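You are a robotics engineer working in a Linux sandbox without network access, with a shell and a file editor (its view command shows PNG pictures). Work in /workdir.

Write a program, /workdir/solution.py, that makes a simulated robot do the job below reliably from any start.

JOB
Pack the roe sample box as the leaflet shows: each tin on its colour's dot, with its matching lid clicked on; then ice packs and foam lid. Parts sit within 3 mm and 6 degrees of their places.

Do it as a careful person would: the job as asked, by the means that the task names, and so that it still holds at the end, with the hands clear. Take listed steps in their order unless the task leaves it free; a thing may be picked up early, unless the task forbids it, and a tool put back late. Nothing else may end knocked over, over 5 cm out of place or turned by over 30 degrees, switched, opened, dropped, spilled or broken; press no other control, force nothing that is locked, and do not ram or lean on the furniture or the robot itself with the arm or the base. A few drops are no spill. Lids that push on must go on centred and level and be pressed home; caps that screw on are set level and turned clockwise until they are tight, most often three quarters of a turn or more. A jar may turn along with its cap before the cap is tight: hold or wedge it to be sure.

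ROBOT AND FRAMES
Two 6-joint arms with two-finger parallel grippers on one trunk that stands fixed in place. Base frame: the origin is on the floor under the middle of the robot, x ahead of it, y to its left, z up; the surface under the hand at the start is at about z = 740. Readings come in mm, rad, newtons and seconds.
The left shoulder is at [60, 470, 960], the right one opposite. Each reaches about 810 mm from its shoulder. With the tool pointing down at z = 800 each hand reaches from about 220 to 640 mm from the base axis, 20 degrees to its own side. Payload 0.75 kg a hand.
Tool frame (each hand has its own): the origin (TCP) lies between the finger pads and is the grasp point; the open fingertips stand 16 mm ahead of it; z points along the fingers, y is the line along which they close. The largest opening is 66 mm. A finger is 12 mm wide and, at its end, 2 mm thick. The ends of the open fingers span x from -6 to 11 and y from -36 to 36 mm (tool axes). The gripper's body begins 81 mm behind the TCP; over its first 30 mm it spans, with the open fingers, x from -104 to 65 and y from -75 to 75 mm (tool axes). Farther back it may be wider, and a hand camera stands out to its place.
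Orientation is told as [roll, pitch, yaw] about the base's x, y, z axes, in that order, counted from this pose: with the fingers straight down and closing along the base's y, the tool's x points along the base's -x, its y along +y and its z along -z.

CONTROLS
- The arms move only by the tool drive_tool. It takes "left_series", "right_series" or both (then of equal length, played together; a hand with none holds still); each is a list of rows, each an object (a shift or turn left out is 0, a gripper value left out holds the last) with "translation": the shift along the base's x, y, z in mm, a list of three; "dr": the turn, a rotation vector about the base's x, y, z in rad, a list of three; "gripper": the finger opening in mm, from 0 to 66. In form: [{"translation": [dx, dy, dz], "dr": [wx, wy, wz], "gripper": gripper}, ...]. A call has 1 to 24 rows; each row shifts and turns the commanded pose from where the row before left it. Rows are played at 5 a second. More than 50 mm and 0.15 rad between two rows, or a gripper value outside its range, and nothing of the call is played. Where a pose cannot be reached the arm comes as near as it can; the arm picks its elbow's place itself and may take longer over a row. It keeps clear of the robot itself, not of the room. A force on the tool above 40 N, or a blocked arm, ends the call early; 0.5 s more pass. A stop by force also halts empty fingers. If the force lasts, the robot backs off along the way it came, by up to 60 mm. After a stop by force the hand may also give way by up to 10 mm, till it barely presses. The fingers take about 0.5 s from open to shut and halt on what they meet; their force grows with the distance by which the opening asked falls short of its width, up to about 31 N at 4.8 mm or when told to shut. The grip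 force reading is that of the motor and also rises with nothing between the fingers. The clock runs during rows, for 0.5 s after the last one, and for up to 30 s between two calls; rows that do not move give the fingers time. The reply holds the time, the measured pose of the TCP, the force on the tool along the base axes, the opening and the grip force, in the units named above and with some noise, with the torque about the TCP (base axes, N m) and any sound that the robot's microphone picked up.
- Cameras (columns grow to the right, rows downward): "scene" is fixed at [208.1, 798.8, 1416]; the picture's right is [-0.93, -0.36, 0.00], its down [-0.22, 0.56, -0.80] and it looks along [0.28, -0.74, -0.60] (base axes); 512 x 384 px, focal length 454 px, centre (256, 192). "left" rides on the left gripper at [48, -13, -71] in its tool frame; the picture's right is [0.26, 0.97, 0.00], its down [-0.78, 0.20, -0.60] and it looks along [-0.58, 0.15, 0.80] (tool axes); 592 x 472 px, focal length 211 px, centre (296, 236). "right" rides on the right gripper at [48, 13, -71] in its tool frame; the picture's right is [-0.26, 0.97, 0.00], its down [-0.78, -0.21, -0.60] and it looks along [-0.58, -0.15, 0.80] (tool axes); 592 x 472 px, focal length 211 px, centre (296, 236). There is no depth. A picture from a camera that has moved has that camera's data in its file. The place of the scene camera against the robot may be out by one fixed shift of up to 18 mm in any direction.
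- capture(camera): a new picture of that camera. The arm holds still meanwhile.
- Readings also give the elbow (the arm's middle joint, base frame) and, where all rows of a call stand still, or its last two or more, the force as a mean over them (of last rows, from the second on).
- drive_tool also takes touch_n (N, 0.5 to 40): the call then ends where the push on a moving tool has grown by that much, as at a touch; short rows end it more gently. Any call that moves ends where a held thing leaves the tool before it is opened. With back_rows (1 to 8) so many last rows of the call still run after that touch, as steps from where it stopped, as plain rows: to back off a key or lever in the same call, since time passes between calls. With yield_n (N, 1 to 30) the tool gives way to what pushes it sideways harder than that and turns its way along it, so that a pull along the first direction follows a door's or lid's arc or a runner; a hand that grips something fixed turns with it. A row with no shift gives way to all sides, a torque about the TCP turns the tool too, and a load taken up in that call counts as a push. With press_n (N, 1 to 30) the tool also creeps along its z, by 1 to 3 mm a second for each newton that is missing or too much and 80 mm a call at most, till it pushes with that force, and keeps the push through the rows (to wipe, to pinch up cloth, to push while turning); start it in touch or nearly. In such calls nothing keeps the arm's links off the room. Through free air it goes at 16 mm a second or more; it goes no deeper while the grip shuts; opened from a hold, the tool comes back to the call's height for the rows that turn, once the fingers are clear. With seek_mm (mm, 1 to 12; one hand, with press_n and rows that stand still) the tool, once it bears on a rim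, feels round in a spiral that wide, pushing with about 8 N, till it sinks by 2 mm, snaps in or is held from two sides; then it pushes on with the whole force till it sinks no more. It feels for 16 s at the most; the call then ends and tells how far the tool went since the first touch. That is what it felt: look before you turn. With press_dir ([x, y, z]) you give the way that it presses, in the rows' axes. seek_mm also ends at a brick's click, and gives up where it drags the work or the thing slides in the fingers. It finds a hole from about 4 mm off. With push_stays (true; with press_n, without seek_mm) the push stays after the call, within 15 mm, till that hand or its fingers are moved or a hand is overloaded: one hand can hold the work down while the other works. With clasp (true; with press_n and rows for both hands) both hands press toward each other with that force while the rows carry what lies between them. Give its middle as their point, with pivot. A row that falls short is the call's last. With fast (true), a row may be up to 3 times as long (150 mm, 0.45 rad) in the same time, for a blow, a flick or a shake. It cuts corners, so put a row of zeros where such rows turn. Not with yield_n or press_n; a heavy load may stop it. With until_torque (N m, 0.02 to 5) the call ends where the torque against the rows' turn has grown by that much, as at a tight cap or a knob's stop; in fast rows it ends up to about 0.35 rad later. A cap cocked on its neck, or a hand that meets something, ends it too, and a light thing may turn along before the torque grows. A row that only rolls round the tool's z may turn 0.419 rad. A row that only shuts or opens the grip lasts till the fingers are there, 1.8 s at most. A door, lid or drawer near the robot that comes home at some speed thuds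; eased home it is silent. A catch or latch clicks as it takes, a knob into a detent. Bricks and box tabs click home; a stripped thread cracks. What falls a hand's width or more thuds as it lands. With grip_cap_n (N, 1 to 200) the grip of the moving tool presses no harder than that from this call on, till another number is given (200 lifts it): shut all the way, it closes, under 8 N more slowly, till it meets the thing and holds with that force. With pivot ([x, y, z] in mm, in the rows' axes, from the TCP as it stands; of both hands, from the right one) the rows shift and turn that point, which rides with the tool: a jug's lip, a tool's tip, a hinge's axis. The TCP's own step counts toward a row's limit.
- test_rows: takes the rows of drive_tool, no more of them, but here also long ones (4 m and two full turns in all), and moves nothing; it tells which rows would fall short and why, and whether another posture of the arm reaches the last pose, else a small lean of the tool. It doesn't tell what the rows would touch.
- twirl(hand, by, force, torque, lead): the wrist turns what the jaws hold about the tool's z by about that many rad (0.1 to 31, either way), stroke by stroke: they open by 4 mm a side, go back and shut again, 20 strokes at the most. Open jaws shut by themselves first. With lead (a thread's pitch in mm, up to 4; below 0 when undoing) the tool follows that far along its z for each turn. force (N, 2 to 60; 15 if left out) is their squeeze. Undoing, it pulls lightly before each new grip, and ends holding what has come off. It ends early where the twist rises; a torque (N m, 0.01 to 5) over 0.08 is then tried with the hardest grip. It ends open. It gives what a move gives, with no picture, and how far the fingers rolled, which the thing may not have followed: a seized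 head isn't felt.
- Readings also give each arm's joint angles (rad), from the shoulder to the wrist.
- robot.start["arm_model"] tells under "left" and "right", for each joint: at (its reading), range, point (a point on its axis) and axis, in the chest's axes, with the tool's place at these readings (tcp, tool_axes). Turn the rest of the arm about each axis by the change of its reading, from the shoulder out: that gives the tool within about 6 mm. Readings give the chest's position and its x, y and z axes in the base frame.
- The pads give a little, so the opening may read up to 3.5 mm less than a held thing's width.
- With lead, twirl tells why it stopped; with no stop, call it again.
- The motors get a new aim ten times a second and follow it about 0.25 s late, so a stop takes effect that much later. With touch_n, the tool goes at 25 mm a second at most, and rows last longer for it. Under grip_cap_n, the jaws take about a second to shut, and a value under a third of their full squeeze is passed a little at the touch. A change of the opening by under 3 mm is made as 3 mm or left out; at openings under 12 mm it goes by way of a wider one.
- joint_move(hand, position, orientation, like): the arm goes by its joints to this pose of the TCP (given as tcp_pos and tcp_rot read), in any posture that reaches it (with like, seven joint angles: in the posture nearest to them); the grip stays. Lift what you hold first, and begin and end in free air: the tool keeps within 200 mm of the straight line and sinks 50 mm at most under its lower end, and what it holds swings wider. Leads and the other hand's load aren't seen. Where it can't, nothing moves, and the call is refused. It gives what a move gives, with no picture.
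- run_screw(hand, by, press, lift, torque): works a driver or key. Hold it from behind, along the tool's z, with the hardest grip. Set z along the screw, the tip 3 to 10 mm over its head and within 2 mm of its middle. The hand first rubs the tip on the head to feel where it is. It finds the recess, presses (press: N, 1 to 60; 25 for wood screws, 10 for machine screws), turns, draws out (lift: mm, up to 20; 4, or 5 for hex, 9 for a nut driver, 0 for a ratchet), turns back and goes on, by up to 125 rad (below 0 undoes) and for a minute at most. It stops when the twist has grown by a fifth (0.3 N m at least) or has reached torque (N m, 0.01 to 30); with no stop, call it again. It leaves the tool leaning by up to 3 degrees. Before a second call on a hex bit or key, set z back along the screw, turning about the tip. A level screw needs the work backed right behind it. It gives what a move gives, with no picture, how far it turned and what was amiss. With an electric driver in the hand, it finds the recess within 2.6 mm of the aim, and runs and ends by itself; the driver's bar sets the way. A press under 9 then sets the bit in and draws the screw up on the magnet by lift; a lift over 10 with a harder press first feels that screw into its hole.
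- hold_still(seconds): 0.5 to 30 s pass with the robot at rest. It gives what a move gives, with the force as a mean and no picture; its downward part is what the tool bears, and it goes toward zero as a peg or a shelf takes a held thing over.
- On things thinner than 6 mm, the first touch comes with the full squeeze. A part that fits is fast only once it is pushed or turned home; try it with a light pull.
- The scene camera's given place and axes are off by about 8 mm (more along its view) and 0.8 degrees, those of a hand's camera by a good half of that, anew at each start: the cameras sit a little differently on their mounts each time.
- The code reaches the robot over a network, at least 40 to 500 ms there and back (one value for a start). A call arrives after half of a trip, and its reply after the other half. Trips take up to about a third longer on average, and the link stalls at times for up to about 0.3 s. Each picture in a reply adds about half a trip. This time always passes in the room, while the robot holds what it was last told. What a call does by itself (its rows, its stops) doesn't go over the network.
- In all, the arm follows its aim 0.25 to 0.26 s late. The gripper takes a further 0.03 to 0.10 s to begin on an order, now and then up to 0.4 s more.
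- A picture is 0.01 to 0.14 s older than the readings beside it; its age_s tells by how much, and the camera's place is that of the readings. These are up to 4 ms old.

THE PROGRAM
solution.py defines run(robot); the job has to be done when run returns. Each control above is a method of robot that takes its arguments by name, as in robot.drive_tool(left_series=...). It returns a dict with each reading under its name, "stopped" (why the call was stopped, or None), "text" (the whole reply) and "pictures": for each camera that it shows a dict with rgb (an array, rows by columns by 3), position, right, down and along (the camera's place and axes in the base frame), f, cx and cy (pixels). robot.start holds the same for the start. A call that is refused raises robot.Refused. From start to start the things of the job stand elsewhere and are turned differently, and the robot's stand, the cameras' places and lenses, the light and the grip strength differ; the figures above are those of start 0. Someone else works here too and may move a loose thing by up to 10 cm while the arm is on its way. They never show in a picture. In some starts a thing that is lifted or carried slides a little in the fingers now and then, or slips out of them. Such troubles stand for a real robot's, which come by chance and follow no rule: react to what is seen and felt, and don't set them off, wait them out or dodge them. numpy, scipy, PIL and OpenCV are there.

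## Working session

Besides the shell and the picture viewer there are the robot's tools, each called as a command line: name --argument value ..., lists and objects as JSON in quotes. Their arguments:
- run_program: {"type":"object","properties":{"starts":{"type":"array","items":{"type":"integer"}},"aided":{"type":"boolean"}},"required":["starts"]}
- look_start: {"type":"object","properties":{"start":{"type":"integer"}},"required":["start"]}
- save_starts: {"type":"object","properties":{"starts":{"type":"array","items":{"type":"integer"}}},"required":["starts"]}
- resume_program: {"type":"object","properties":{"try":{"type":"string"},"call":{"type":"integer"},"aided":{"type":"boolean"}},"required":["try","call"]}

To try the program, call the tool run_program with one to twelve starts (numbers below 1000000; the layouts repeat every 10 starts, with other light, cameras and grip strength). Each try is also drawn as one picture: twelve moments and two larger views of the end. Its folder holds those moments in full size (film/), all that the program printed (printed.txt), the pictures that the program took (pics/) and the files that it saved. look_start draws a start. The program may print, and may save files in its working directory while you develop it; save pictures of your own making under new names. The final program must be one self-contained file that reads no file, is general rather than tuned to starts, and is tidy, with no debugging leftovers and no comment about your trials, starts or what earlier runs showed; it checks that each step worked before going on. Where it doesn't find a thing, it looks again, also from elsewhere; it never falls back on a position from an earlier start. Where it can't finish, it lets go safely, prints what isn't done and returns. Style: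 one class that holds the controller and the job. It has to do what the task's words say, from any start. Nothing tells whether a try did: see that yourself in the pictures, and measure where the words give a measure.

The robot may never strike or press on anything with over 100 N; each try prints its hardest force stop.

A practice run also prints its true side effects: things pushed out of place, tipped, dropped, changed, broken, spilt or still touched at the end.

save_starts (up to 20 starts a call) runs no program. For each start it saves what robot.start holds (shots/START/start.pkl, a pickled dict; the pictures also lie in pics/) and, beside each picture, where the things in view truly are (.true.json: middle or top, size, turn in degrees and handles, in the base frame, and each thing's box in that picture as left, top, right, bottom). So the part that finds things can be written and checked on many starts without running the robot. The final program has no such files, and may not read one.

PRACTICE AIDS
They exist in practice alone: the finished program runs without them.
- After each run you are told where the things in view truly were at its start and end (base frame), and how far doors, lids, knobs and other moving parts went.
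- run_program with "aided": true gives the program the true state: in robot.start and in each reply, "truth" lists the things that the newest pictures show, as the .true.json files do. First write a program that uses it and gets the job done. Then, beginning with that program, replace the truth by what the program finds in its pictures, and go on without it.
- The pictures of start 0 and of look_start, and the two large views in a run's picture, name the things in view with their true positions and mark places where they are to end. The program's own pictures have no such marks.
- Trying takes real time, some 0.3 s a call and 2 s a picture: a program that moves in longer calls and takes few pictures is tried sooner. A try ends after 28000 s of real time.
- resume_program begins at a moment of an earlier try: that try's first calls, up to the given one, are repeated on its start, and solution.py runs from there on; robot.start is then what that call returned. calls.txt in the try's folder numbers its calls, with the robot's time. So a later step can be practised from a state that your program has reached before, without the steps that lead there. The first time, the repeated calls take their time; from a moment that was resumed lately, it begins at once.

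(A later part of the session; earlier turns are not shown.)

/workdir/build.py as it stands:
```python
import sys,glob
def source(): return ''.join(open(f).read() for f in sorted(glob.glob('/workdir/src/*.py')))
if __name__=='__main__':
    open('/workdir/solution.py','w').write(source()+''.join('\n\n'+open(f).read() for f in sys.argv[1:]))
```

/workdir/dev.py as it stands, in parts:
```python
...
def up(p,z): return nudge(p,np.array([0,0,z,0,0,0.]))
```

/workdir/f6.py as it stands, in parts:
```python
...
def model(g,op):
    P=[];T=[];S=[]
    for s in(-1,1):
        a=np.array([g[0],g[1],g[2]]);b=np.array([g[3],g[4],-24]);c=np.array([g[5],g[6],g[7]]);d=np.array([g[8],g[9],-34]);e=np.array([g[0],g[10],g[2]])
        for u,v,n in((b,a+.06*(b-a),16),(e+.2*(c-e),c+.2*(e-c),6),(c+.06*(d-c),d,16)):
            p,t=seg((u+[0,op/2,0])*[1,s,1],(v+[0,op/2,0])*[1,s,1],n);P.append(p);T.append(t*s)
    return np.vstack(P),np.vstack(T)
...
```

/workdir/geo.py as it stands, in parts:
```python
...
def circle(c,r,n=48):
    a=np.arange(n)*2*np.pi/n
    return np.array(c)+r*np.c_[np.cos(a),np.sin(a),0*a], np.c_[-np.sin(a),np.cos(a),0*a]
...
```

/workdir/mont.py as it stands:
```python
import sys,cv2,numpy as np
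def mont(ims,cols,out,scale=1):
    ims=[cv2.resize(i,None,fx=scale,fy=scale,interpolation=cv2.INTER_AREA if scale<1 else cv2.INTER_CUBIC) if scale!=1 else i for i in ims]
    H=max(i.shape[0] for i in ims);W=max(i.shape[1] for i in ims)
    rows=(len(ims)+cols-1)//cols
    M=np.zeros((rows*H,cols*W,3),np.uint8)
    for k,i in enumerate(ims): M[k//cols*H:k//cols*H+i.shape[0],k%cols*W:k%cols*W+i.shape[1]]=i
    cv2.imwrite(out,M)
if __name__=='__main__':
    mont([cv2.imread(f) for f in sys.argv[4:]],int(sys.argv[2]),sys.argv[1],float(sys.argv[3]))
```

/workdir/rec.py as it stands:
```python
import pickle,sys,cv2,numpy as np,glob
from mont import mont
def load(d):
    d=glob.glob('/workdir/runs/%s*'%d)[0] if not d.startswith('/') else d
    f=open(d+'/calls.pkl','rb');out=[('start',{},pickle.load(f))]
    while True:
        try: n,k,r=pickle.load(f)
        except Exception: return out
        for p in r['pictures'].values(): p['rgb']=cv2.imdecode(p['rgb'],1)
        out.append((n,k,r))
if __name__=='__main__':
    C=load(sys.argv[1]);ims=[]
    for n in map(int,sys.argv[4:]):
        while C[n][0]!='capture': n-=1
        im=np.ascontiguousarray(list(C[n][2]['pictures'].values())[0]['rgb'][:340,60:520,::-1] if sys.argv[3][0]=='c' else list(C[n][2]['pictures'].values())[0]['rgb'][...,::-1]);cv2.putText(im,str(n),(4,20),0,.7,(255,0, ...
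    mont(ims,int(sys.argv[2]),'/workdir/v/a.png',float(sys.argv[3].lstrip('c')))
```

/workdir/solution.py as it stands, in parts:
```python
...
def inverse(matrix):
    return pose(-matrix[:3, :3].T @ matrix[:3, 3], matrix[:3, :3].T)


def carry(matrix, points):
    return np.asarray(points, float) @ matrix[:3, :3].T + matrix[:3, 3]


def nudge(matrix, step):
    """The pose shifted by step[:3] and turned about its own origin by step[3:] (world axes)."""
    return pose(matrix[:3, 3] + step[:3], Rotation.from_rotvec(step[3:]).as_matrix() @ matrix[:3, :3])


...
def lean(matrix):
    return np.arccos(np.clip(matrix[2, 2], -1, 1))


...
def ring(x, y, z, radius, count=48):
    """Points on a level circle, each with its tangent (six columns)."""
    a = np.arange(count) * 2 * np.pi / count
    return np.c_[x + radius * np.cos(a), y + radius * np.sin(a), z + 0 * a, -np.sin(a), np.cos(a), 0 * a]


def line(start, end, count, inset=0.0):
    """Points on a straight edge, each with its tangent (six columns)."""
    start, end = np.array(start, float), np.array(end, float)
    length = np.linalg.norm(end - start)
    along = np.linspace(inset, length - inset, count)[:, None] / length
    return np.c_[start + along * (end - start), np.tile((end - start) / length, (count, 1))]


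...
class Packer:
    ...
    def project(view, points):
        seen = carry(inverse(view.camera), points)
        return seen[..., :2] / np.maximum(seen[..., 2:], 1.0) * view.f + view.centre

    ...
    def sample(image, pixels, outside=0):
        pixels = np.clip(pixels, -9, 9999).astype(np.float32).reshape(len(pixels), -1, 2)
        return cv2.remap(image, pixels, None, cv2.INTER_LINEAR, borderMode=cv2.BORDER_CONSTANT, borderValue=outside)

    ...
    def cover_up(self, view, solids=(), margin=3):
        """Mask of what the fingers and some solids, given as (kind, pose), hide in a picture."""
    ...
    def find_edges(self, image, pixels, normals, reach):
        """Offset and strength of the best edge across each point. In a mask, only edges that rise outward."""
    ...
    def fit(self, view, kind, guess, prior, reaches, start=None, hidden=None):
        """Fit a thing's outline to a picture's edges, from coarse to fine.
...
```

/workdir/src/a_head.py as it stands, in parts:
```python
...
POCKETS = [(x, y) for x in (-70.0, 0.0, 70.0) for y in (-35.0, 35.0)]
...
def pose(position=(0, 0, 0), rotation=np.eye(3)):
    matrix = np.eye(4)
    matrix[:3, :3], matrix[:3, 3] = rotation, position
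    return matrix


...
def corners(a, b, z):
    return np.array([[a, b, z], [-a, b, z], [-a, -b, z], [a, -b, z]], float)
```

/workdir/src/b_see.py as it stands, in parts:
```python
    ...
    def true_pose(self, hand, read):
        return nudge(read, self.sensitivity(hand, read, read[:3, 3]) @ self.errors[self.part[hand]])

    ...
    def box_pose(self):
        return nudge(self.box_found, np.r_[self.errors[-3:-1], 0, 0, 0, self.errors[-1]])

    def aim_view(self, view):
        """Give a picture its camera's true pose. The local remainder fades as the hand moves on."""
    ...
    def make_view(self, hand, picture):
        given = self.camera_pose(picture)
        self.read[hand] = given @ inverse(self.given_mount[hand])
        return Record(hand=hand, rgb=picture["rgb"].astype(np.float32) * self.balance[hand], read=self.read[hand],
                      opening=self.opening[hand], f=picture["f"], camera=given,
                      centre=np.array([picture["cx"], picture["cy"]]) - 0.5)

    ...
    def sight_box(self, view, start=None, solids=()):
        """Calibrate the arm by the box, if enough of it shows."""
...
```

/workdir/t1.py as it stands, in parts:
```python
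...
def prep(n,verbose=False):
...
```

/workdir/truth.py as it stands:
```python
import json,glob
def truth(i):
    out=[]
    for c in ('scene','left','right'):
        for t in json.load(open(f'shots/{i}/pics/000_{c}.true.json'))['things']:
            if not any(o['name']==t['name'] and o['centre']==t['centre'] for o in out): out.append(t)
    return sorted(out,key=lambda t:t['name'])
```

```bash
cd /workdir; cat > off.py <<'E'
# offline replay: runs a program against the logged replies of a try and keeps every view
import sys,os,pickle,numpy as np
from rec import load
import build
class End(Exception): pass
class Fake:
    class Refused(Exception): pass
    def __init__(s,C,stop=None): s.C=C;s.start=C[0][2];s.n=0;s.stop=stop or len(C)-1
    def __getattr__(s,name):
        def call(**k):
            s.n+=1
            if s.n>s.stop or s.C[s.n][0]!=name: raise End(s.n)
            return s.C[s.n][2]
        return call
def replay(d,stop=None,src=None,hook=None):
    import glob
    D=glob.glob('/workdir/runs/%s*'%d)[0];C=load(D);os.makedirs('/tmp/rp',exist_ok=True);os.chdir('/tmp/rp')
    g={};exec(compile(src or open(D+'/solution.py').read(),'sol','exec'),g);F=Fake(C,stop);g['Tap']=lambda r:r
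    P=g['Packer'];init=P.__init__;box={};fits=[];fit=P.fit
    def i2(s,r): box['p']=s;init(s,r)
    def f2(s,view,kind,*a,**k):
        o=fit(s,view,kind,*a,**k);fits.append((F.n,kind,g['Record'](**vars(view)),o));return o
    P.__init__=i2;P.fit=f2
    if hook: hook(g,F)
    try: g['run'](F)
    except End as e: pass
    P.fit=fit;os.chdir('/workdir');return g,box['p'],fits,C
E
cat > s1.py <<'E'
from off import *
g,p,fits,C=replay('007_start3');globals().update({k:v for k,v in g.items() if not k.startswith('__')})
def shape(items,model,x0,free,rounds=6,name=''):
    x=np.array(x0,float);poses=[P.copy() for v,P,h in items];n=len(free)
    for it in range(rounds):
        H=np.zeros((n+6*len(items),)*2);b=np.zeros(len(H));res=[];grp=[]
        for i,(v,_,hid) in enumerate(items):
            P=poses[i];eye=carry(inverse(P),v.camera[:3,3]);E,G,keep=model(x,eye)
            px=p.project(v,carry(P,E[:,:3]));al=p.project(v,carry(P,E[:,:3]+.1*E[:,3:]))-px;nr=np.c_[-al[:,1],al[:,0]]/np.linalg.norm(al,axis=1)[:,None]
            ok=keep&((px>6)&(px<[585,465])).all(1)&(p.sample(hid,px,1)[:,0]==0)&(carry(inverse(v.camera)@P,E[:,:3])[:,2]>15)
            o,s=p.find_edges(v.rgb,px,nr,3 if it<2 else 2);ok&=s>8
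            J=np.zeros((len(E),len(H)))
            for k,f in enumerate(free):
                y=x.copy();y[f]+=.01;J[:,k]=((p.project(v,carry(P,model(y,eye)[0][:,:3]))-px)*nr).sum(1)/.01
            for k in range(6):
                d=np.zeros(6);d[k]=.01 if k<3 else 1e-4;J[:,n+6*i+k]=((p.project(v,carry(nudge(P,d),E[:,:3]))-px)*nr).sum(1)/d[k]
            w=ok/(1+(o/(1.5 if it<3 else .7))**2)**2;H+=J.T*w@J;b+=J.T*w@o;res+=list(o[ok]);grp+=list(G[ok])
        d=np.linalg.solve(H+np.diag(np.r_[[.1]*n,np.tile([.01,.01,.01,100,100,100],len(items))]),b);x[free]+=d[:n]
        poses=[nudge(P,d[n+6*i:n+6*i+6]) for i,P in enumerate(poses)]
    res=np.array(res);grp=np.array(grp);print(name,x,[(k,int((grp==k).sum()),round(np.median(res[grp==k]),2),round(np.mean(abs(res[grp==k])<.6),2)) for k in np.unique(grp).tolist()]);return poses
def round_model(x,eye):
    R,H,rt,rf,rin,hin=x;a=np.arctan2(eye[1],eye[0]);D=np.hypot(*eye[:2]);E=[];G=[];K=[]
    for k,(rho,zc) in enumerate(((rt,H-rt),(rf,rf))):
        c=ring(0,0,zc,R-rho,72);out=np.c_[c[:,:2]/(R-rho),0*c[:,0]];v=eye-c[:,:3];u=(v*out).sum(1);w=v[:,2];L=np.hypot(u,w)
        c[:,:3]+=rho*(out*w[:,None]-[0,0,1]*u[:,None])/L[:,None];E.append(c);G+=[k]*72;K+=list(u<0 if k==0 else u>0)
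    for s in(-1,1):
        an=a+s*np.arccos(min(23/D,1));E.append(line((R*np.cos(an),R*np.sin(an),0),(R*np.cos(an),R*np.sin(an),H),10,2));G+=[2]*10;K+=[D>32]*10
    c=ring(0,0,hin,rin,72);E.append(c);f=(c[:,:2]*(eye[:2]-c[:,:2])).sum(1)>0;G+=list(np.where(f,3,4));K+=[True]*72
    return np.vstack(E),np.array(G),np.array(K)
if __name__=='__main__':
  for kind,x0,free in (('tin',[23,34,.7,.7,21.8,33.7],[2,3,4]),('tin',[23,34,.7,.7,21.8,33.7],[1,2,3,4,5]),('lid',[26.5,12,.7,.3,21.3,12],[2,3,4]),('lid',[26.5,12,.7,.3,21.3,12],[1,2,3,4,5])):
    items=[(v,o.pose,p.cover_up(v)) for n,k,v,o in fits if k==kind];P=shape(items,round_model,x0,free,10,kind)
    print([round(np.degrees(lean(q)),1) for q in P]); print(np.array([q[:3,3]-i[1][:3,3] for q,i in zip(P,items)]).T)
E
python3 s1.py
```

```text
tin [23.   34.    2.73  2.02 21.61 33.7 ] [(0, 337, np.float64(-0.02), np.float64(0.92)), (1, 293, np.float64(0.01), np.float64(0.81)), (2, 140, np.float64(-0.15), np.float64(0.58)), (3, 223, np.float64(-0.1), np.float64(0.7)), (4, 345, np.float64(-0.02), np.float64(0.99))]
[np.float64(0.9), np.float64(1.8), np.float64(0.1), np.float64(0.6), np.float64(2.6), np.float64(0.8), np.float64(0.7), np.float64(0.3), np.float64(0.8), np.float64(1.5)]
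[[-1.56 -1.1  -1.51 -1.68 -1.88 -1.8  -1.82 -1.87 -1.89 -1.93]
 [-0.25  0.23 -0.05 -0.02  1.49  1.43  1.11  1.32  1.24  1.4 ]
 [ 3.09  2.57  2.19  1.83  2.15  2.07  1.91  2.02  1.91  2.04]]
tin [23.   33.84  3.24  1.5  21.62 33.3 ] [(0, 337, np.float64(-0.01), np.float64(0.93)), (1, 292, np.float64(0.01), np.float64(0.79)), (2, 141, np.float64(-0.15), np.float64(0.5)), (3, 223, np.float64(-0.08), np.float64(0.74)), (4, 345, np.float64(-0.0), np.float64(0.99))]
[np.float64(0.9), np.float64(1.8), np.float64(0.2), np.float64(0.7), np.float64(2.7), np.float64(0.8), np.float64(0.7), np.float64(0.3), np.float64(0.7), np.float64(1.5)]
[[-1.5  -1.12 -1.54 -1.67 -1.91 -1.85 -1.89 -1.9  -1.9  -1.93]
 [-0.24  0.2  -0.08 -0.01  1.5   1.42  1.18  1.34  1.25  1.41]
 [ 3.44  2.98  2.6   2.2   2.55  2.46  2.32  2.41  2.29  2.41]]
lid [26.5  12.    0.2   0.45 21.01 12.  ] [(0, 335, np.float64(0.0), np.float64(0.96)), (1, 281, np.float64(0.01), np.float64(0.93)), (2, 130, np.float64(0.33), np.float64(0.77)), (3, 296, np.float64(0.03), np.float64(0.71)), (4, 403, np.float64(-0.07), np.float64(0.97))]
[np.float64(1.6), np.float64(2.2), np.float64(1.0), np.float64(0.8), np.float64(0.7), np.float64(1.1), np.float64(0.2), np.float64(0.6), np.float64(0.7), np.float64(0.6)]
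[[ 0.27  0.13  0.08  0.09 -0.34 -0.38 -0.5  -0.38 -0.26 -0.36]
 [-0.18 -0.08 -0.1  -0.04  0.2   0.2   0.29  0.2   0.14  0.23]
 [-0.62 -0.37 -0.26 -0.19  0.31  0.35  0.48  0.35  0.22  0.37]]
lid [26.5  13.67  0.87  1.27 21.5  12.96] [(0, 335, np.float64(0.04), np.float64(0.94)), (1, 286, np.float64(-0.0), np.float64(0.9)), (2, 128, np.float64(0.22), np.float64(0.77)), (3, 295, np.float64(0.05), np.float64(0.99)), (4, 396, np.float64(-0.03), np.float64(0.73))]
[np.float64(0.3), np.float64(0.7), np.float64(0.3), np.float64(0.2), np.float64(1.5), np.float64(0.2), np.float64(0.8), np.float64(1.6), np.float64(0.7), np.float64(0.7)]
[[-0.05 -0.12 -0.09  0.15 -0.23 -0.19 -0.31 -0.36 -0.24 -0.28]
 [-0.1   0.06  0.01 -0.07  0.2   0.12  0.19  0.16  0.12  0.15]
 [-1.24 -1.14 -1.15 -1.3  -0.86 -0.87 -0.75 -0.76 -0.87 -0.78]]
```

```bash
cd /workdir; cat > s2.py <<'E'
from s1 import *
from t1 import prep
def box_model(x,eye):
    dot_r,dot_z,pr,deck,a,b,H,rho,wall,sx,sa,sb,rho2=x;E=[];G=[];K=[]
    def through(e,l): return e[:,:2]+(l-e[:,2:3])/(eye[2]-e[:,2:3])*(eye[:2]-e[:,:2])
    for px,py in POCKETS:
        d=ring(px,py,dot_z,dot_r,36);E+=[d,ring(px,py,deck,pr)];G+=[0]*36+[1]*48;K+=list(np.hypot(*(through(d,26)-[px,py]).T)<21.5)+[True]*48
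    for s in(-1,1):
        r=corners(sa,sb,deck)+[s*sx,0,0]
        for k in range(4): n=6 if k%2 else 24;E.append(line(r[k-1],r[k],n,3));G+=[2+k%2]*n;K+=[True]*n
    K=list(np.array(K)&(abs(through(np.vstack(E),60))<[145,75]).all(1))
    for ax,half,other in((0,a,b),(1,b,a)):
        for s in(-1,1):
            for g,c,r,sg in((4,half-rho,rho,1),(6,half-wall+rho2,rho2,-1)):
                u=sg*(s*eye[ax]-c);w=eye[2]-(H-r);L=np.hypot(u,w);q=s*(c+sg*r*w/L);z=H-r-r*u/L
                e=line((q,-other,z),(q,other,z),40,28) if ax==0 else line((-other,q,z),(other,q,z),40,28)
                E.append(e);G+=[g+ax]*40;K+=[u<-5]*40
    return np.vstack(E),np.array(G),np.array(K)
items=[]
for n,k,v,o in fits:
    if k=='box' and o.share>.5 and n<30 and (not items or items[-1][0].rgb is not v.rgb): items.append((v,o.pose,p.cover_up(v)))
for n in (0,1,2,16):
    q,V=prep(n)
    for v in V:
        if v.score>3: q.aim_view(v);q.sight_box(v);items.append((v,q.box_pose(),q.cover_up(v)))
items=[(v,up(P,4),h) for v,P,h in items];print(len(items))
x0=[15.85,14.7,23.8,26,163,93,62,8,15,130,10.8,60.8,8]
shape(items,box_model,x0,[0,1,2,6,7,8,9,10,11,12],14)
shape(items,box_model,x0,[0,1,2,7,8,9,10,11,12],14)
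shape(items,box_model,x0,[0,1,2,4,5,6,7,8,9,10,11,12],14)
E
python3 s2.py | sed 's/np.float64//g'
```

```text
37
 [ 15.69  14.68  23.69  26.   163.    93.    62.42   6.85  15.34 129.77  10.75  60.74   7.73] [(0, 5145, (-0.02), (0.99)), (1, 9018, (-0.03), (0.96)), (2, 1824, (0.03), (0.34)), (3, 411, (-0.05), (0.82)), (4, 1515, (0.01), (0.99)), (5, 1186, (0.09), (0.98)), (6, 356, (0.12), (0.73)), (7, 903, (0.1), (0.71))]
 [ 15.69  14.67  23.69  26.   163.    93.    62.     6.14  15.74 129.79  10.8   60.74   8.17] [(0, 5146, (-0.02), (0.99)), (1, 9017, (-0.03), (0.96)), (2, 1825, (0.04), (0.33)), (3, 404, (-0.05), (0.84)), (4, 1513, (0.02), (0.99)), (5, 1185, (0.08), (0.98)), (6, 390, (0.12), (0.77)), (7, 904, (0.11), (0.69))]
 [ 15.7   14.66  23.7   26.   163.93  93.84  64.32  11.73  15.47 129.84  10.83  60.76   8.48] [(0, 5143, (-0.02), (1.0)), (1, 9021, (-0.03), (0.96)), (2, 1834, (0.03), (0.33)), (3, 406, (-0.06), (0.84)), (4, 1483, (0.01), (1.0)), (5, 1185, (0.03), (0.98)), (6, 351, (0.09), (0.72)), (7, 862, (0.09), (0.76))]
```

```bash
cd /workdir; python3 - <<'E' | sed 's/np.float64//g'
s=open('s2.py').read().split('x0=[15.85')[0]
exec(s)
x0=[15.7,14.7,23.7,26,163,93,62,6,16,130,10.8,60.75,8]
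P=shape(items,box_model,x0,[0],8)
ims=[]
for (v,_,h),q in list(zip(items,P))[:12:2]:
    X,Y=np.meshgrid(np.arange(-175,175,.75),np.arange(-100,100,.75));im=p.sample(v.rgb,p.project(v,carry(q,np.dstack([X,Y,0*X+26]))))[...,::-1].clip(0,255).astype(np.uint8).copy()
    for sx in(-130,130):
        for y in (-40,0,40):
          for dx in (-10,10): cv2.circle(im,(round((sx+dx+175)/.75),round((y+100)/.75)),1,(0,0,255),-1)
    ims.append(im)
from mont import mont
mont(ims,3,'v/a.png')
E
```

```text
37
 [ 15.69  14.7   23.7   26.   163.    93.    62.     6.    16.   130.    10.8   60.75   8.  ] [(0, 5154, (-0.02), (1.0)), (1, 9022, (-0.03), (0.96)), (2, 1826, (0.09), (0.32)), (3, 402, (-0.03), (0.84)), (4, 1516, (0.02), (0.99)), (5, 1186, (0.1), (0.98)), (6, 390, (0.06), (0.92)), (7, 905, (0.24), (0.64))]
```

View /workdir/v/a.png

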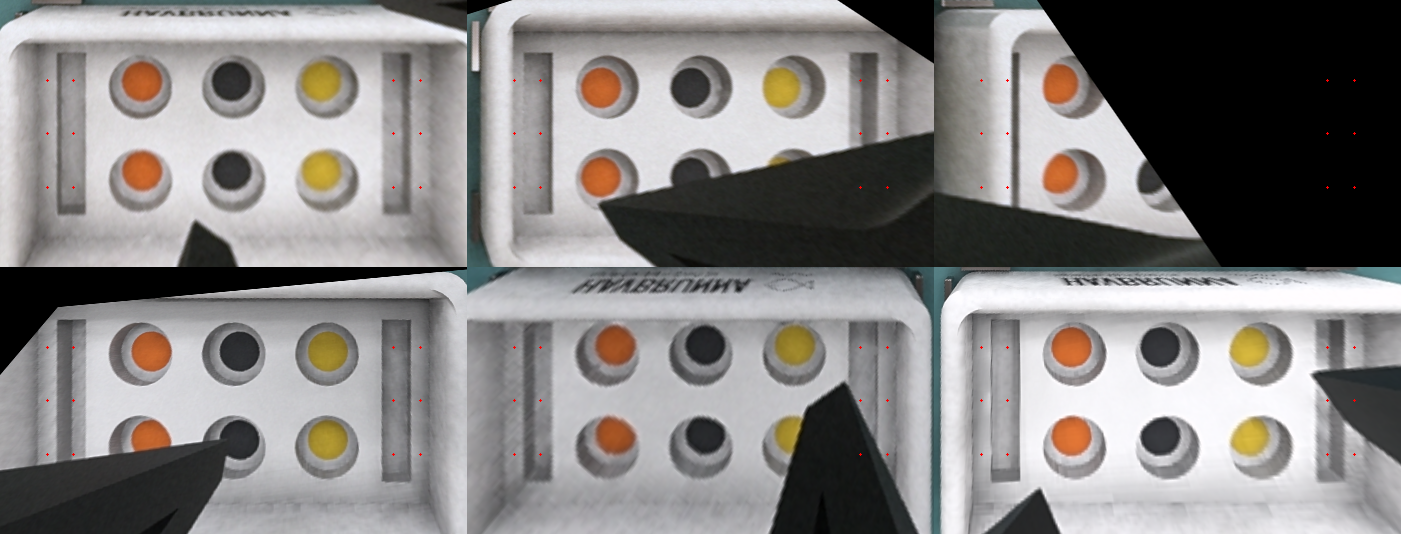

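```bash
cd /workdir; python3 - <<'E' | sed 's/np.float64//g'
s=open('s2.py').read().split('x0=[15.85')[0]
exec(s)
x0=[15.7,14.7,23.7,26,163,93,62,6,16,122,10.8,60.75,6]
P=shape(items,box_model,x0,[0,1,2,7,8,9,10,11,12],12)
x0=[15.7,14.7,23.7,26,163,93,62,6,16,122,10.7,60.7,6]
# tin in pocket with the box as reference
its=[]
for n in (60,62):
    v=p.make_view('left',C[n][2]['pictures']['left']);v.opening=54.4;v.camera=p.true_pose('left',v.read)@p.mount['left']
    h=p.cover_up(v,[('tin',pose([459,72,758]))]);B=up(p.box_pose(),4)
    for _ in range(2): B=p.fit(v,'box',up(B,-4) ,np.diag(np.r_[5,5,5,.01,.01,.01]**2),(10,6,4,2),hidden=h).pose;B=up(B,4)
    B=shape([(v,B,h)],box_model,x0,[0],8)[0];v.camera=inverse(B)@v.camera
    T=pose([-70,-35,14]);eye=v.camera[:3,3]
    X,Y=np.meshgrid(np.arange(-30,30,.125),np.arange(-30,30,.125));im=p.sample(v.rgb,p.project(v,np.dstack([X-70,Y-35,0*X+48])))[...,::-1].clip(0,255).astype(np.uint8).copy()
    for r in (21,23): 
        for a in range(0,360,10): cv2.circle(im,(round(240+8*r*np.cos(np.radians(a))),round(240+8*r*np.sin(np.radians(a)))),1,(255,255,0),-1)
    its.append(im);print(eye)
from mont import mont
mont(its,2,'v/a.png')
E
```

```text
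37
 [ 15.7   14.69  23.7   26.   163.    93.    62.     6.06  16.23 121.92  10.85  60.8    7.87] [(0, 5151, (-0.02), (1.0)), (1, 9016, (-0.03), (0.96)), (2, 2567, (-0.03), (0.98)), (3, 501, (-0.03), (0.98)), (4, 1518, (0.02), (1.0)), (5, 1186, (0.1), (0.99)), (6, 390, (0.05), (0.92)), (7, 905, (0.38), (0.57))]
 [ 15.55  14.7   23.7   26.   163.    93.    62.     6.    16.   122.    10.7   60.7    6.  ] [(0, 36, (-0.04), (0.97)), (1, 128, (-0.06), (0.98)), (2, 50, (0.48), (0.66)), (3, 12, (-0.04), (0.92)), (4, 29, (0.0), (1.0)), (5, 28, (-0.2), (0.68)), (7, 16, (-0.14), (0.94))]
[-119.92 -100.29  118.59]
 [ 15.62  14.7   23.7   26.   163.    93.    62.     6.    16.   122.    10.7   60.7    6.  ] [(0, 96, (-0.01), (1.0)), (1, 205, (-0.01), (0.99)), (2, 57, (0.2), (0.82)), (3, 12, (0.04), (1.0)), (4, 31, (-0.1), (0.97)), (5, 32, (0.29), (0.81)), (7, 31, (-0.11), (0.97))]
[-116.28  -95.43  166.91]
```

View /workdir/v/a.png

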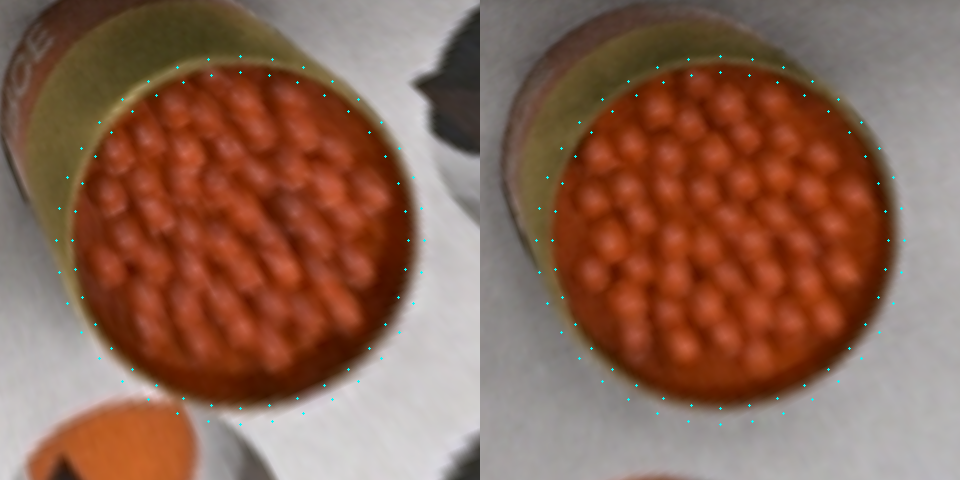

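```bash
cd /workdir; sed -i 's/def shape(items,model,x0,free,rounds=6,name=.."*):/def shape(items,model,x0,free,rounds=6,name="",stiff=()):/; s/        d=np.linalg.solve(H+/        for i in stiff: H[range(n+6*i+2,n+6*i+6),range(n+6*i+2,n+6*i+6)]+=1e12\n        d=np.linalg.solve(H+/' s1.py; python3 - <<'E' | sed 's/np.float64//g'
s=open('s2.py').read().split('items=[]')[0]
exec(s)
x0=[15.7,14.7,23.7,26,163,93,62,6,16,122,10.8,60.8,8]
its=[]
for n,op in ((60,54),(62,54),(119,60),(121,60)):
    v=p.make_view('left',C[n][2]['pictures']['left']);v.opening=op;v.camera=p.true_pose('left',v.read)@p.mount['left']
    h=p.cover_up(v,[('tin',pose([459,72,758])),('lid',pose([459,72,780]))]);B=up(p.box_pose(),4)
    for _ in range(2): B=p.fit(v,'box',up(B,-4) ,np.diag(np.r_[5,5,5,.01,.01,.01]**2),(10,6,4,2),hidden=h).pose;B=up(B,4)
    B=shape([(v,B,h)],box_model,x0,[0],8)[0];v.camera=inverse(B)@v.camera
    its.append((v,pose([-70,-35.7,14 if n<100 else 38]),p.cover_up(v)))
def m(x,eye):
    R,rt,ht,rf,hf,rin,hin,H=x;a=np.arctan2(eye[1],eye[0]);D=np.hypot(*eye[:2]);E=[];G=[];K=[]
    for k,(r,z) in enumerate(((rt,ht),(rf,hf))):
        c=ring(0,0,z,r,72);u=((eye-c[:,:3])[:,:2]*c[:,:2]).sum(1);E.append(c);G+=[k]*72;K+=list(u<0 if k==0 else (u>0)&(eye[0]>0)|(u>0)&(abs(eye[1])<40))
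    for s in(-1,1):
        an=a+s*np.arccos(min(23/D,1));E.append(line((R*np.cos(an),R*np.sin(an),0),(R*np.cos(an),R*np.sin(an),H),10,2));G+=[2]*10;K+=[D>32]*10
    c=ring(0,0,hin,rin,72);E.append(c);f=(c[:,:2]*(eye[:2]-c[:,:2])).sum(1)>0;G+=list(np.where(f,3,4));K+=[True]*72
    return np.vstack(E),np.array(G),np.array(K)
items=its[:2]+[(v,up(o.pose@pose([-1.5,0,0]),2),p.cover_up(v)) for n,k,v,o in fits if k=='tin']
for free in ([0,1,3,4,5],[0,1,2,3,4,5,6]):
  P=shape(items,m,[23,22.3,33.7,22.5,.3,21.3,33.7,34],free,14,'tin',(0,1));print([round(np.degrees(lean(q)),1) for q in P],P[0][:3,3],P[1][:3,3])
items=its[2:]+[(v,o.pose,p.cover_up(v)) for n,k,v,o in fits if k=='lid']
for free in ([0,1,3,4,5],[0,1,2,3,4,5,6]):
  P=shape(items,m,[26.5,26.3,12,26.4,0,21.2,12,12],free,14,'lid',(0,1));print([round(np.degrees(lean(q)),1) for q in P],P[0][:3,3],P[1][:3,3])
E
```

```text
 [ 15.52  14.7   23.7   26.   163.    93.    62.     6.    16.   122.    10.8   60.8    8.  ] [(0, 32, (-0.03), (0.97)), (1, 117, (-0.08), (0.99)), (2, 50, (0.22), (0.94)), (3, 12, (-0.04), (0.92)), (4, 29, (0.04), (1.0)), (5, 28, (-0.07), (0.71)), (7, 12, (0.07), (0.58))]
 [ 15.61  14.7   23.7   26.   163.    93.    62.     6.    16.   122.    10.8   60.8    8.  ] [(0, 95, (-0.01), (1.0)), (1, 207, (0.01), (0.97)), (2, 57, (0.0), (0.98)), (3, 12, (0.02), (1.0)), (4, 31, (-0.14), (1.0)), (5, 33, (0.21), (0.73)), (7, 31, (-0.33), (0.84))]
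 [ 15.38  14.7   23.7   26.   163.    93.    62.     6.    16.   122.    10.8   60.8    8.  ] [(0, 40, (0.0), (0.98)), (1, 128, (-0.1), (0.98)), (2, 57, (0.18), (0.98)), (3, 12, (0.0), (1.0)), (4, 40, (0.08), (0.95)), (5, 29, (-0.27), (0.69)), (7, 9, (-0.43), (0.33))]
 [ 15.63  14.7   23.7   26.   163.    93.    62.     6.    16.   122.    10.8   60.8    8.  ] [(0, 109, (-0.01), (1.0)), (1, 228, (-0.03), (0.96)), (2, 60, (-0.02), (0.98)), (3, 18, (-0.03), (1.0)), (4, 30, (-0.12), (1.0)), (5, 34, (-0.1), (0.85)), (7, 33, (-0.59), (0.42))]
tin [23.39 21.67 33.7  23.17  1.21 21.66 33.7  34.  ] [(0, 428, (-0.02), (0.97)), (1, 290, (0.02), (0.86)), (2, 175, (-0.27), (0.59)), (3, 284, (-0.02), (0.8)), (4, 428, (-0.0), (0.97))]
[(0.0), (0.0), (0.5), (0.2), (0.4), (0.6), (2.8), (1.8), (1.8), (0.9), (1.4), (1.5)] [-69.23 -34.91  14.  ] [-69.5  -35.67  14.  ]
tin [23.09 21.54 34.36 22.92  1.99 21.49 34.4  34.  ] [(0, 429, (-0.01), (0.97)), (1, 291, (0.01), (0.82)), (2, 183, (-0.33), (0.57)), (3, 284, (-0.05), (0.83)), (4, 431, (-0.0), (0.97))]
[(0.0), (0.0), (0.5), (0.2), (0.3), (0.4), (2.7), (1.8), (1.8), (0.8), (1.2), (1.4)] [-69.73 -35.55  14.  ] [-69.81 -36.    14.  ]
lid [26.19 26.26 12.   26.26  0.42 20.9  12.   12.  ] [(0, 422, (0.02), (0.97)), (1, 195, (0.02), (0.94)), (2, 170, (0.17), (0.81)), (3, 356, (0.08), (0.72)), (4, 487, (-0.05), (0.92))]
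[(0.0), (0.0), (1.2), (1.9), (0.8), (0.7), (0.8), (0.9), (0.0), (0.7), (0.7), (0.5)] [-70.56 -35.08  38.  ] [-71.01 -35.62  38.  ]
lid [26.06 26.18 12.43 26.14  1.01 20.76 12.54 12.  ] [(0, 420, (0.02), (0.98)), (1, 194, (-0.02), (0.92)), (2, 184, (0.16), (0.76)), (3, 359, (0.08), (0.68)), (4, 483, (-0.05), (0.94))]
[(0.0), (0.0), (1.4), (2.1), (1.0), (0.8), (0.7), (1.0), (0.2), (0.6), (0.7), (0.5)] [-70.89 -35.54  38.  ] [-71.18 -35.89  38.  ]
```

```bash
cd /workdir; python3 - <<'E' | sed 's/np.float64//g'
from s1 import *
from mont import mont
items=[(v,up(o.pose@pose([-1.5,0,0]),2),p.cover_up(v)) for n,k,v,o in fits if k=='tin']
P=shape(items,round_model,[23,34,2.7,2,21.5,34],[2,3],10)
ims=[]
for i in (2,3,4,6,8):
    v=items[i][0];Q=P[i];eye=carry(inverse(Q),v.camera[:3,3]);a=np.arctan2(eye[1],eye[0]);D=np.hypot(*eye[:2]);row=[]
    for s in (-1,1):
        an=a+s*np.arccos(23/D);R,Z=np.meshgrid(np.arange(18,28,1/14),np.arange(38,-4,-1/14))
        im=p.sample(v.rgb,p.project(v,carry(Q,np.dstack([R*np.cos(an),R*np.sin(an),Z]))))[...,::-1];im=(255*(im.clip(0,255)/255)**.6).astype(np.uint8).copy()
        for z in range(0,35,2): cv2.circle(im,(70,(38-z)*14),1,(255,0,255),-1)
        ims.append(im)
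mont(ims,10,'v/a.png')
E
```

```text
 [23.   34.    2.25  2.29 21.5  34.  ] [(0, 336, (-0.0), (0.9)), (1, 296, (0.04), (0.78)), (2, 139, (-0.12), (0.56)), (3, 223, (-0.02), (0.72)), (4, 348, (-0.03), (0.99))]
```

View /workdir/v/a.png

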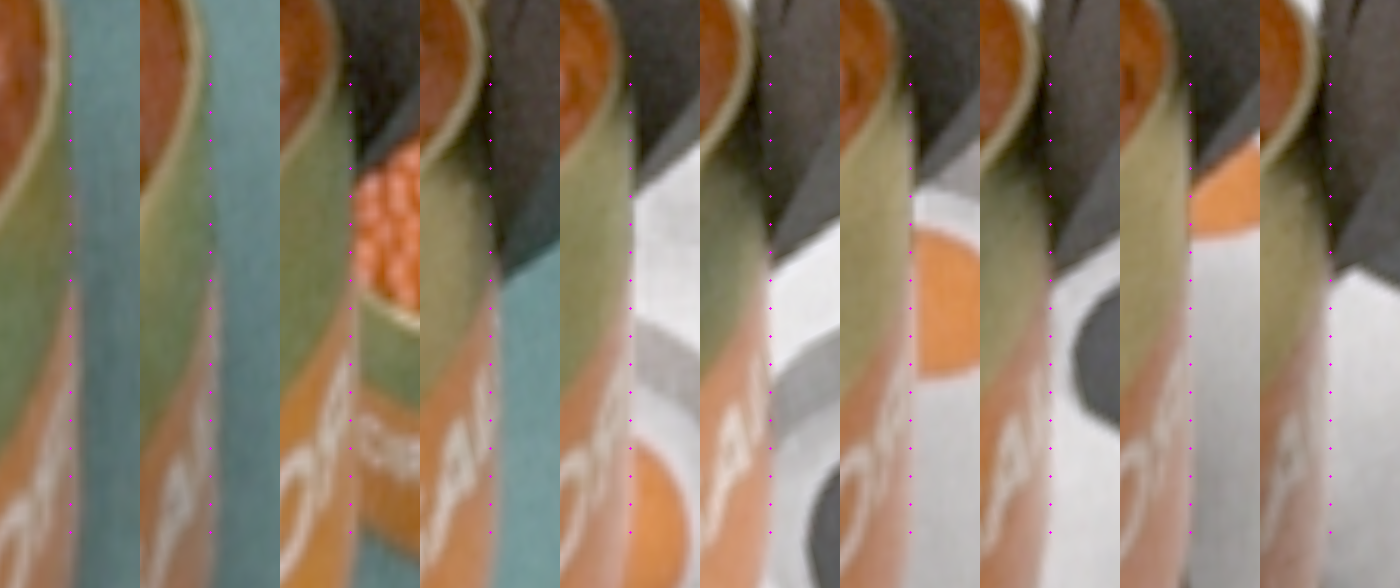

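```bash
cd /workdir; python3 - <<'E'
import pickle,cv2,numpy as np
from truth import truth
from mont import mont
ims=[]
for i in range(10):
    P=pickle.load(open(f'shots/{i}/start.pkl','rb'))['pictures']['scene'];b=[t for t in truth(i) if 'sample' in t['name']][0]['centre']
    Y,X=np.meshgrid(np.arange(400,-400,-2.8),np.arange(450,-150,-2.8));W=np.dstack([X+b[0],Y+b[1],0*X+740])-P['position']
    u=W@P['right']/(W@P['along'])*P['f']+P['cx'];v=W@P['down']/(W@P['along'])*P['f']+P['cy']
    im=cv2.remap(P['rgb'][...,::-1],u.astype('f4'),v.astype('f4'),cv2.INTER_LINEAR).copy()
    for x in (93,150,200): cv2.line(im,(0,round((450-x)/2.8)),(60,round((450-x)/2.8)),(0,0,255),1)
    for y in(-163,163): cv2.circle(im,(round((400-y)/2.8),round((450-93)/2.8)),2,(0,0,255),-1)
    cv2.putText(im,'%d %s'%(i,b[:2]),(2,205),0,.45,(255,0,255));ims.append(im)
mont(ims,5,'v/a.png')
E
```

```text
(no output)
```

View /workdir/v/a.png

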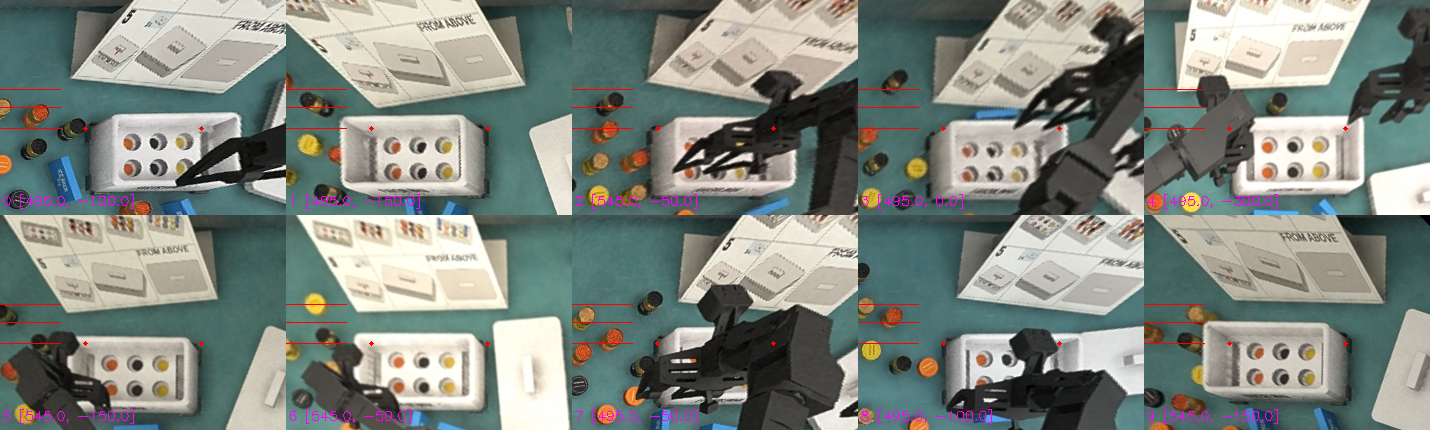

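```bash
cd /workdir; python3 - <<'E'
import pickle,cv2,numpy as np
from mont import mont
st,log=pickle.load(open('runs/005_start0/log.pkl','rb'))
L=[d for d in log if d['tag']=='cap' and d['hand']=='right'];print([(i,np.round(d['pictures']['right']['position']).tolist()) for i,d in enumerate(L)])
S=[d for d in L if d['pictures']['right']['position'][1]<-380]
ims=[d['pictures']['right']['rgb'][...,::-1] for d in S[:4]]
st,log=pickle.load(open('runs/006_start16/log.pkl','rb'));L=[d for d in log if d['tag']=='cap']
ims+=[L[i]['pictures']['right']['rgb'][...,::-1] for i in (0,2)]
mont(ims,3,'v/a.png',.8)
E
```

```text
[(0, [413.0, -131.0, 943.0]), (1, [460.0, -146.0, 1036.0]), (2, [427.0, -147.0, 983.0]), (3, [378.0, -190.0, 1052.0]), (4, [476.0, -151.0, 1021.0]), (5, [392.0, -214.0, 1013.0]), (6, [368.0, -130.0, 1025.0]), (7, [419.0, -199.0, 1057.0]), (8, [379.0, -149.0, 1019.0]), (9, [357.0, -212.0, 1053.0]), (10, [369.0, -229.0, 1034.0]), (11, [388.0, -191.0, 1036.0]), (12, [454.0, -146.0, 1038.0]), (13, [442.0, -92.0, 1027.0]), (14, [470.0, -243.0, 1072.0]), (15, [470.0, -227.0, 1024.0]), (16, [347.0, -153.0, 983.0]), (17, [459.0, -148.0, 1068.0]), (18, [486.0, -218.0, 983.0]), (19, [426.0, -212.0, 997.0]), (20, [431.0, -122.0, 1057.0]), (21, [378.0, -230.0, 991.0]), (22, [443.0, -118.0, 1043.0]), (23, [459.0, -197.0, 965.0]), (24, [404.0, -144.0, 966.0]), (25, [467.0, -219.0, 961.0]), (26, [355.0, -205.0, 952.0]), (27, [426.0, -136.0, 1028.0]), (28, [377.0, -83.0, 1053.0]), (29, [386.0, -133.0, 944.0]), (30, [461.0, -223.0, 951.0]), (31, [454.0, -175.0, 1064.0]), (32, [405.0, -143.0, 958.0]), (33, [361.0, -181.0, 1026.0]), (34, [446.0, -109.0, 1036.0]), (35, [350.0, -108.0, 1000.0]), (36, [445.0, -468.0, 938.0]), (37, [446.0, -468.0, 938.0]), (38, [446.0, -469.0, 938.0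]), (39, [446.0, -469.0, 938.0]), (40, [446.0, -469.0, 938.0]), (41, [446.0, -469.0, 937.0]), (42, [446.0, -469.0, 937.0])]
```

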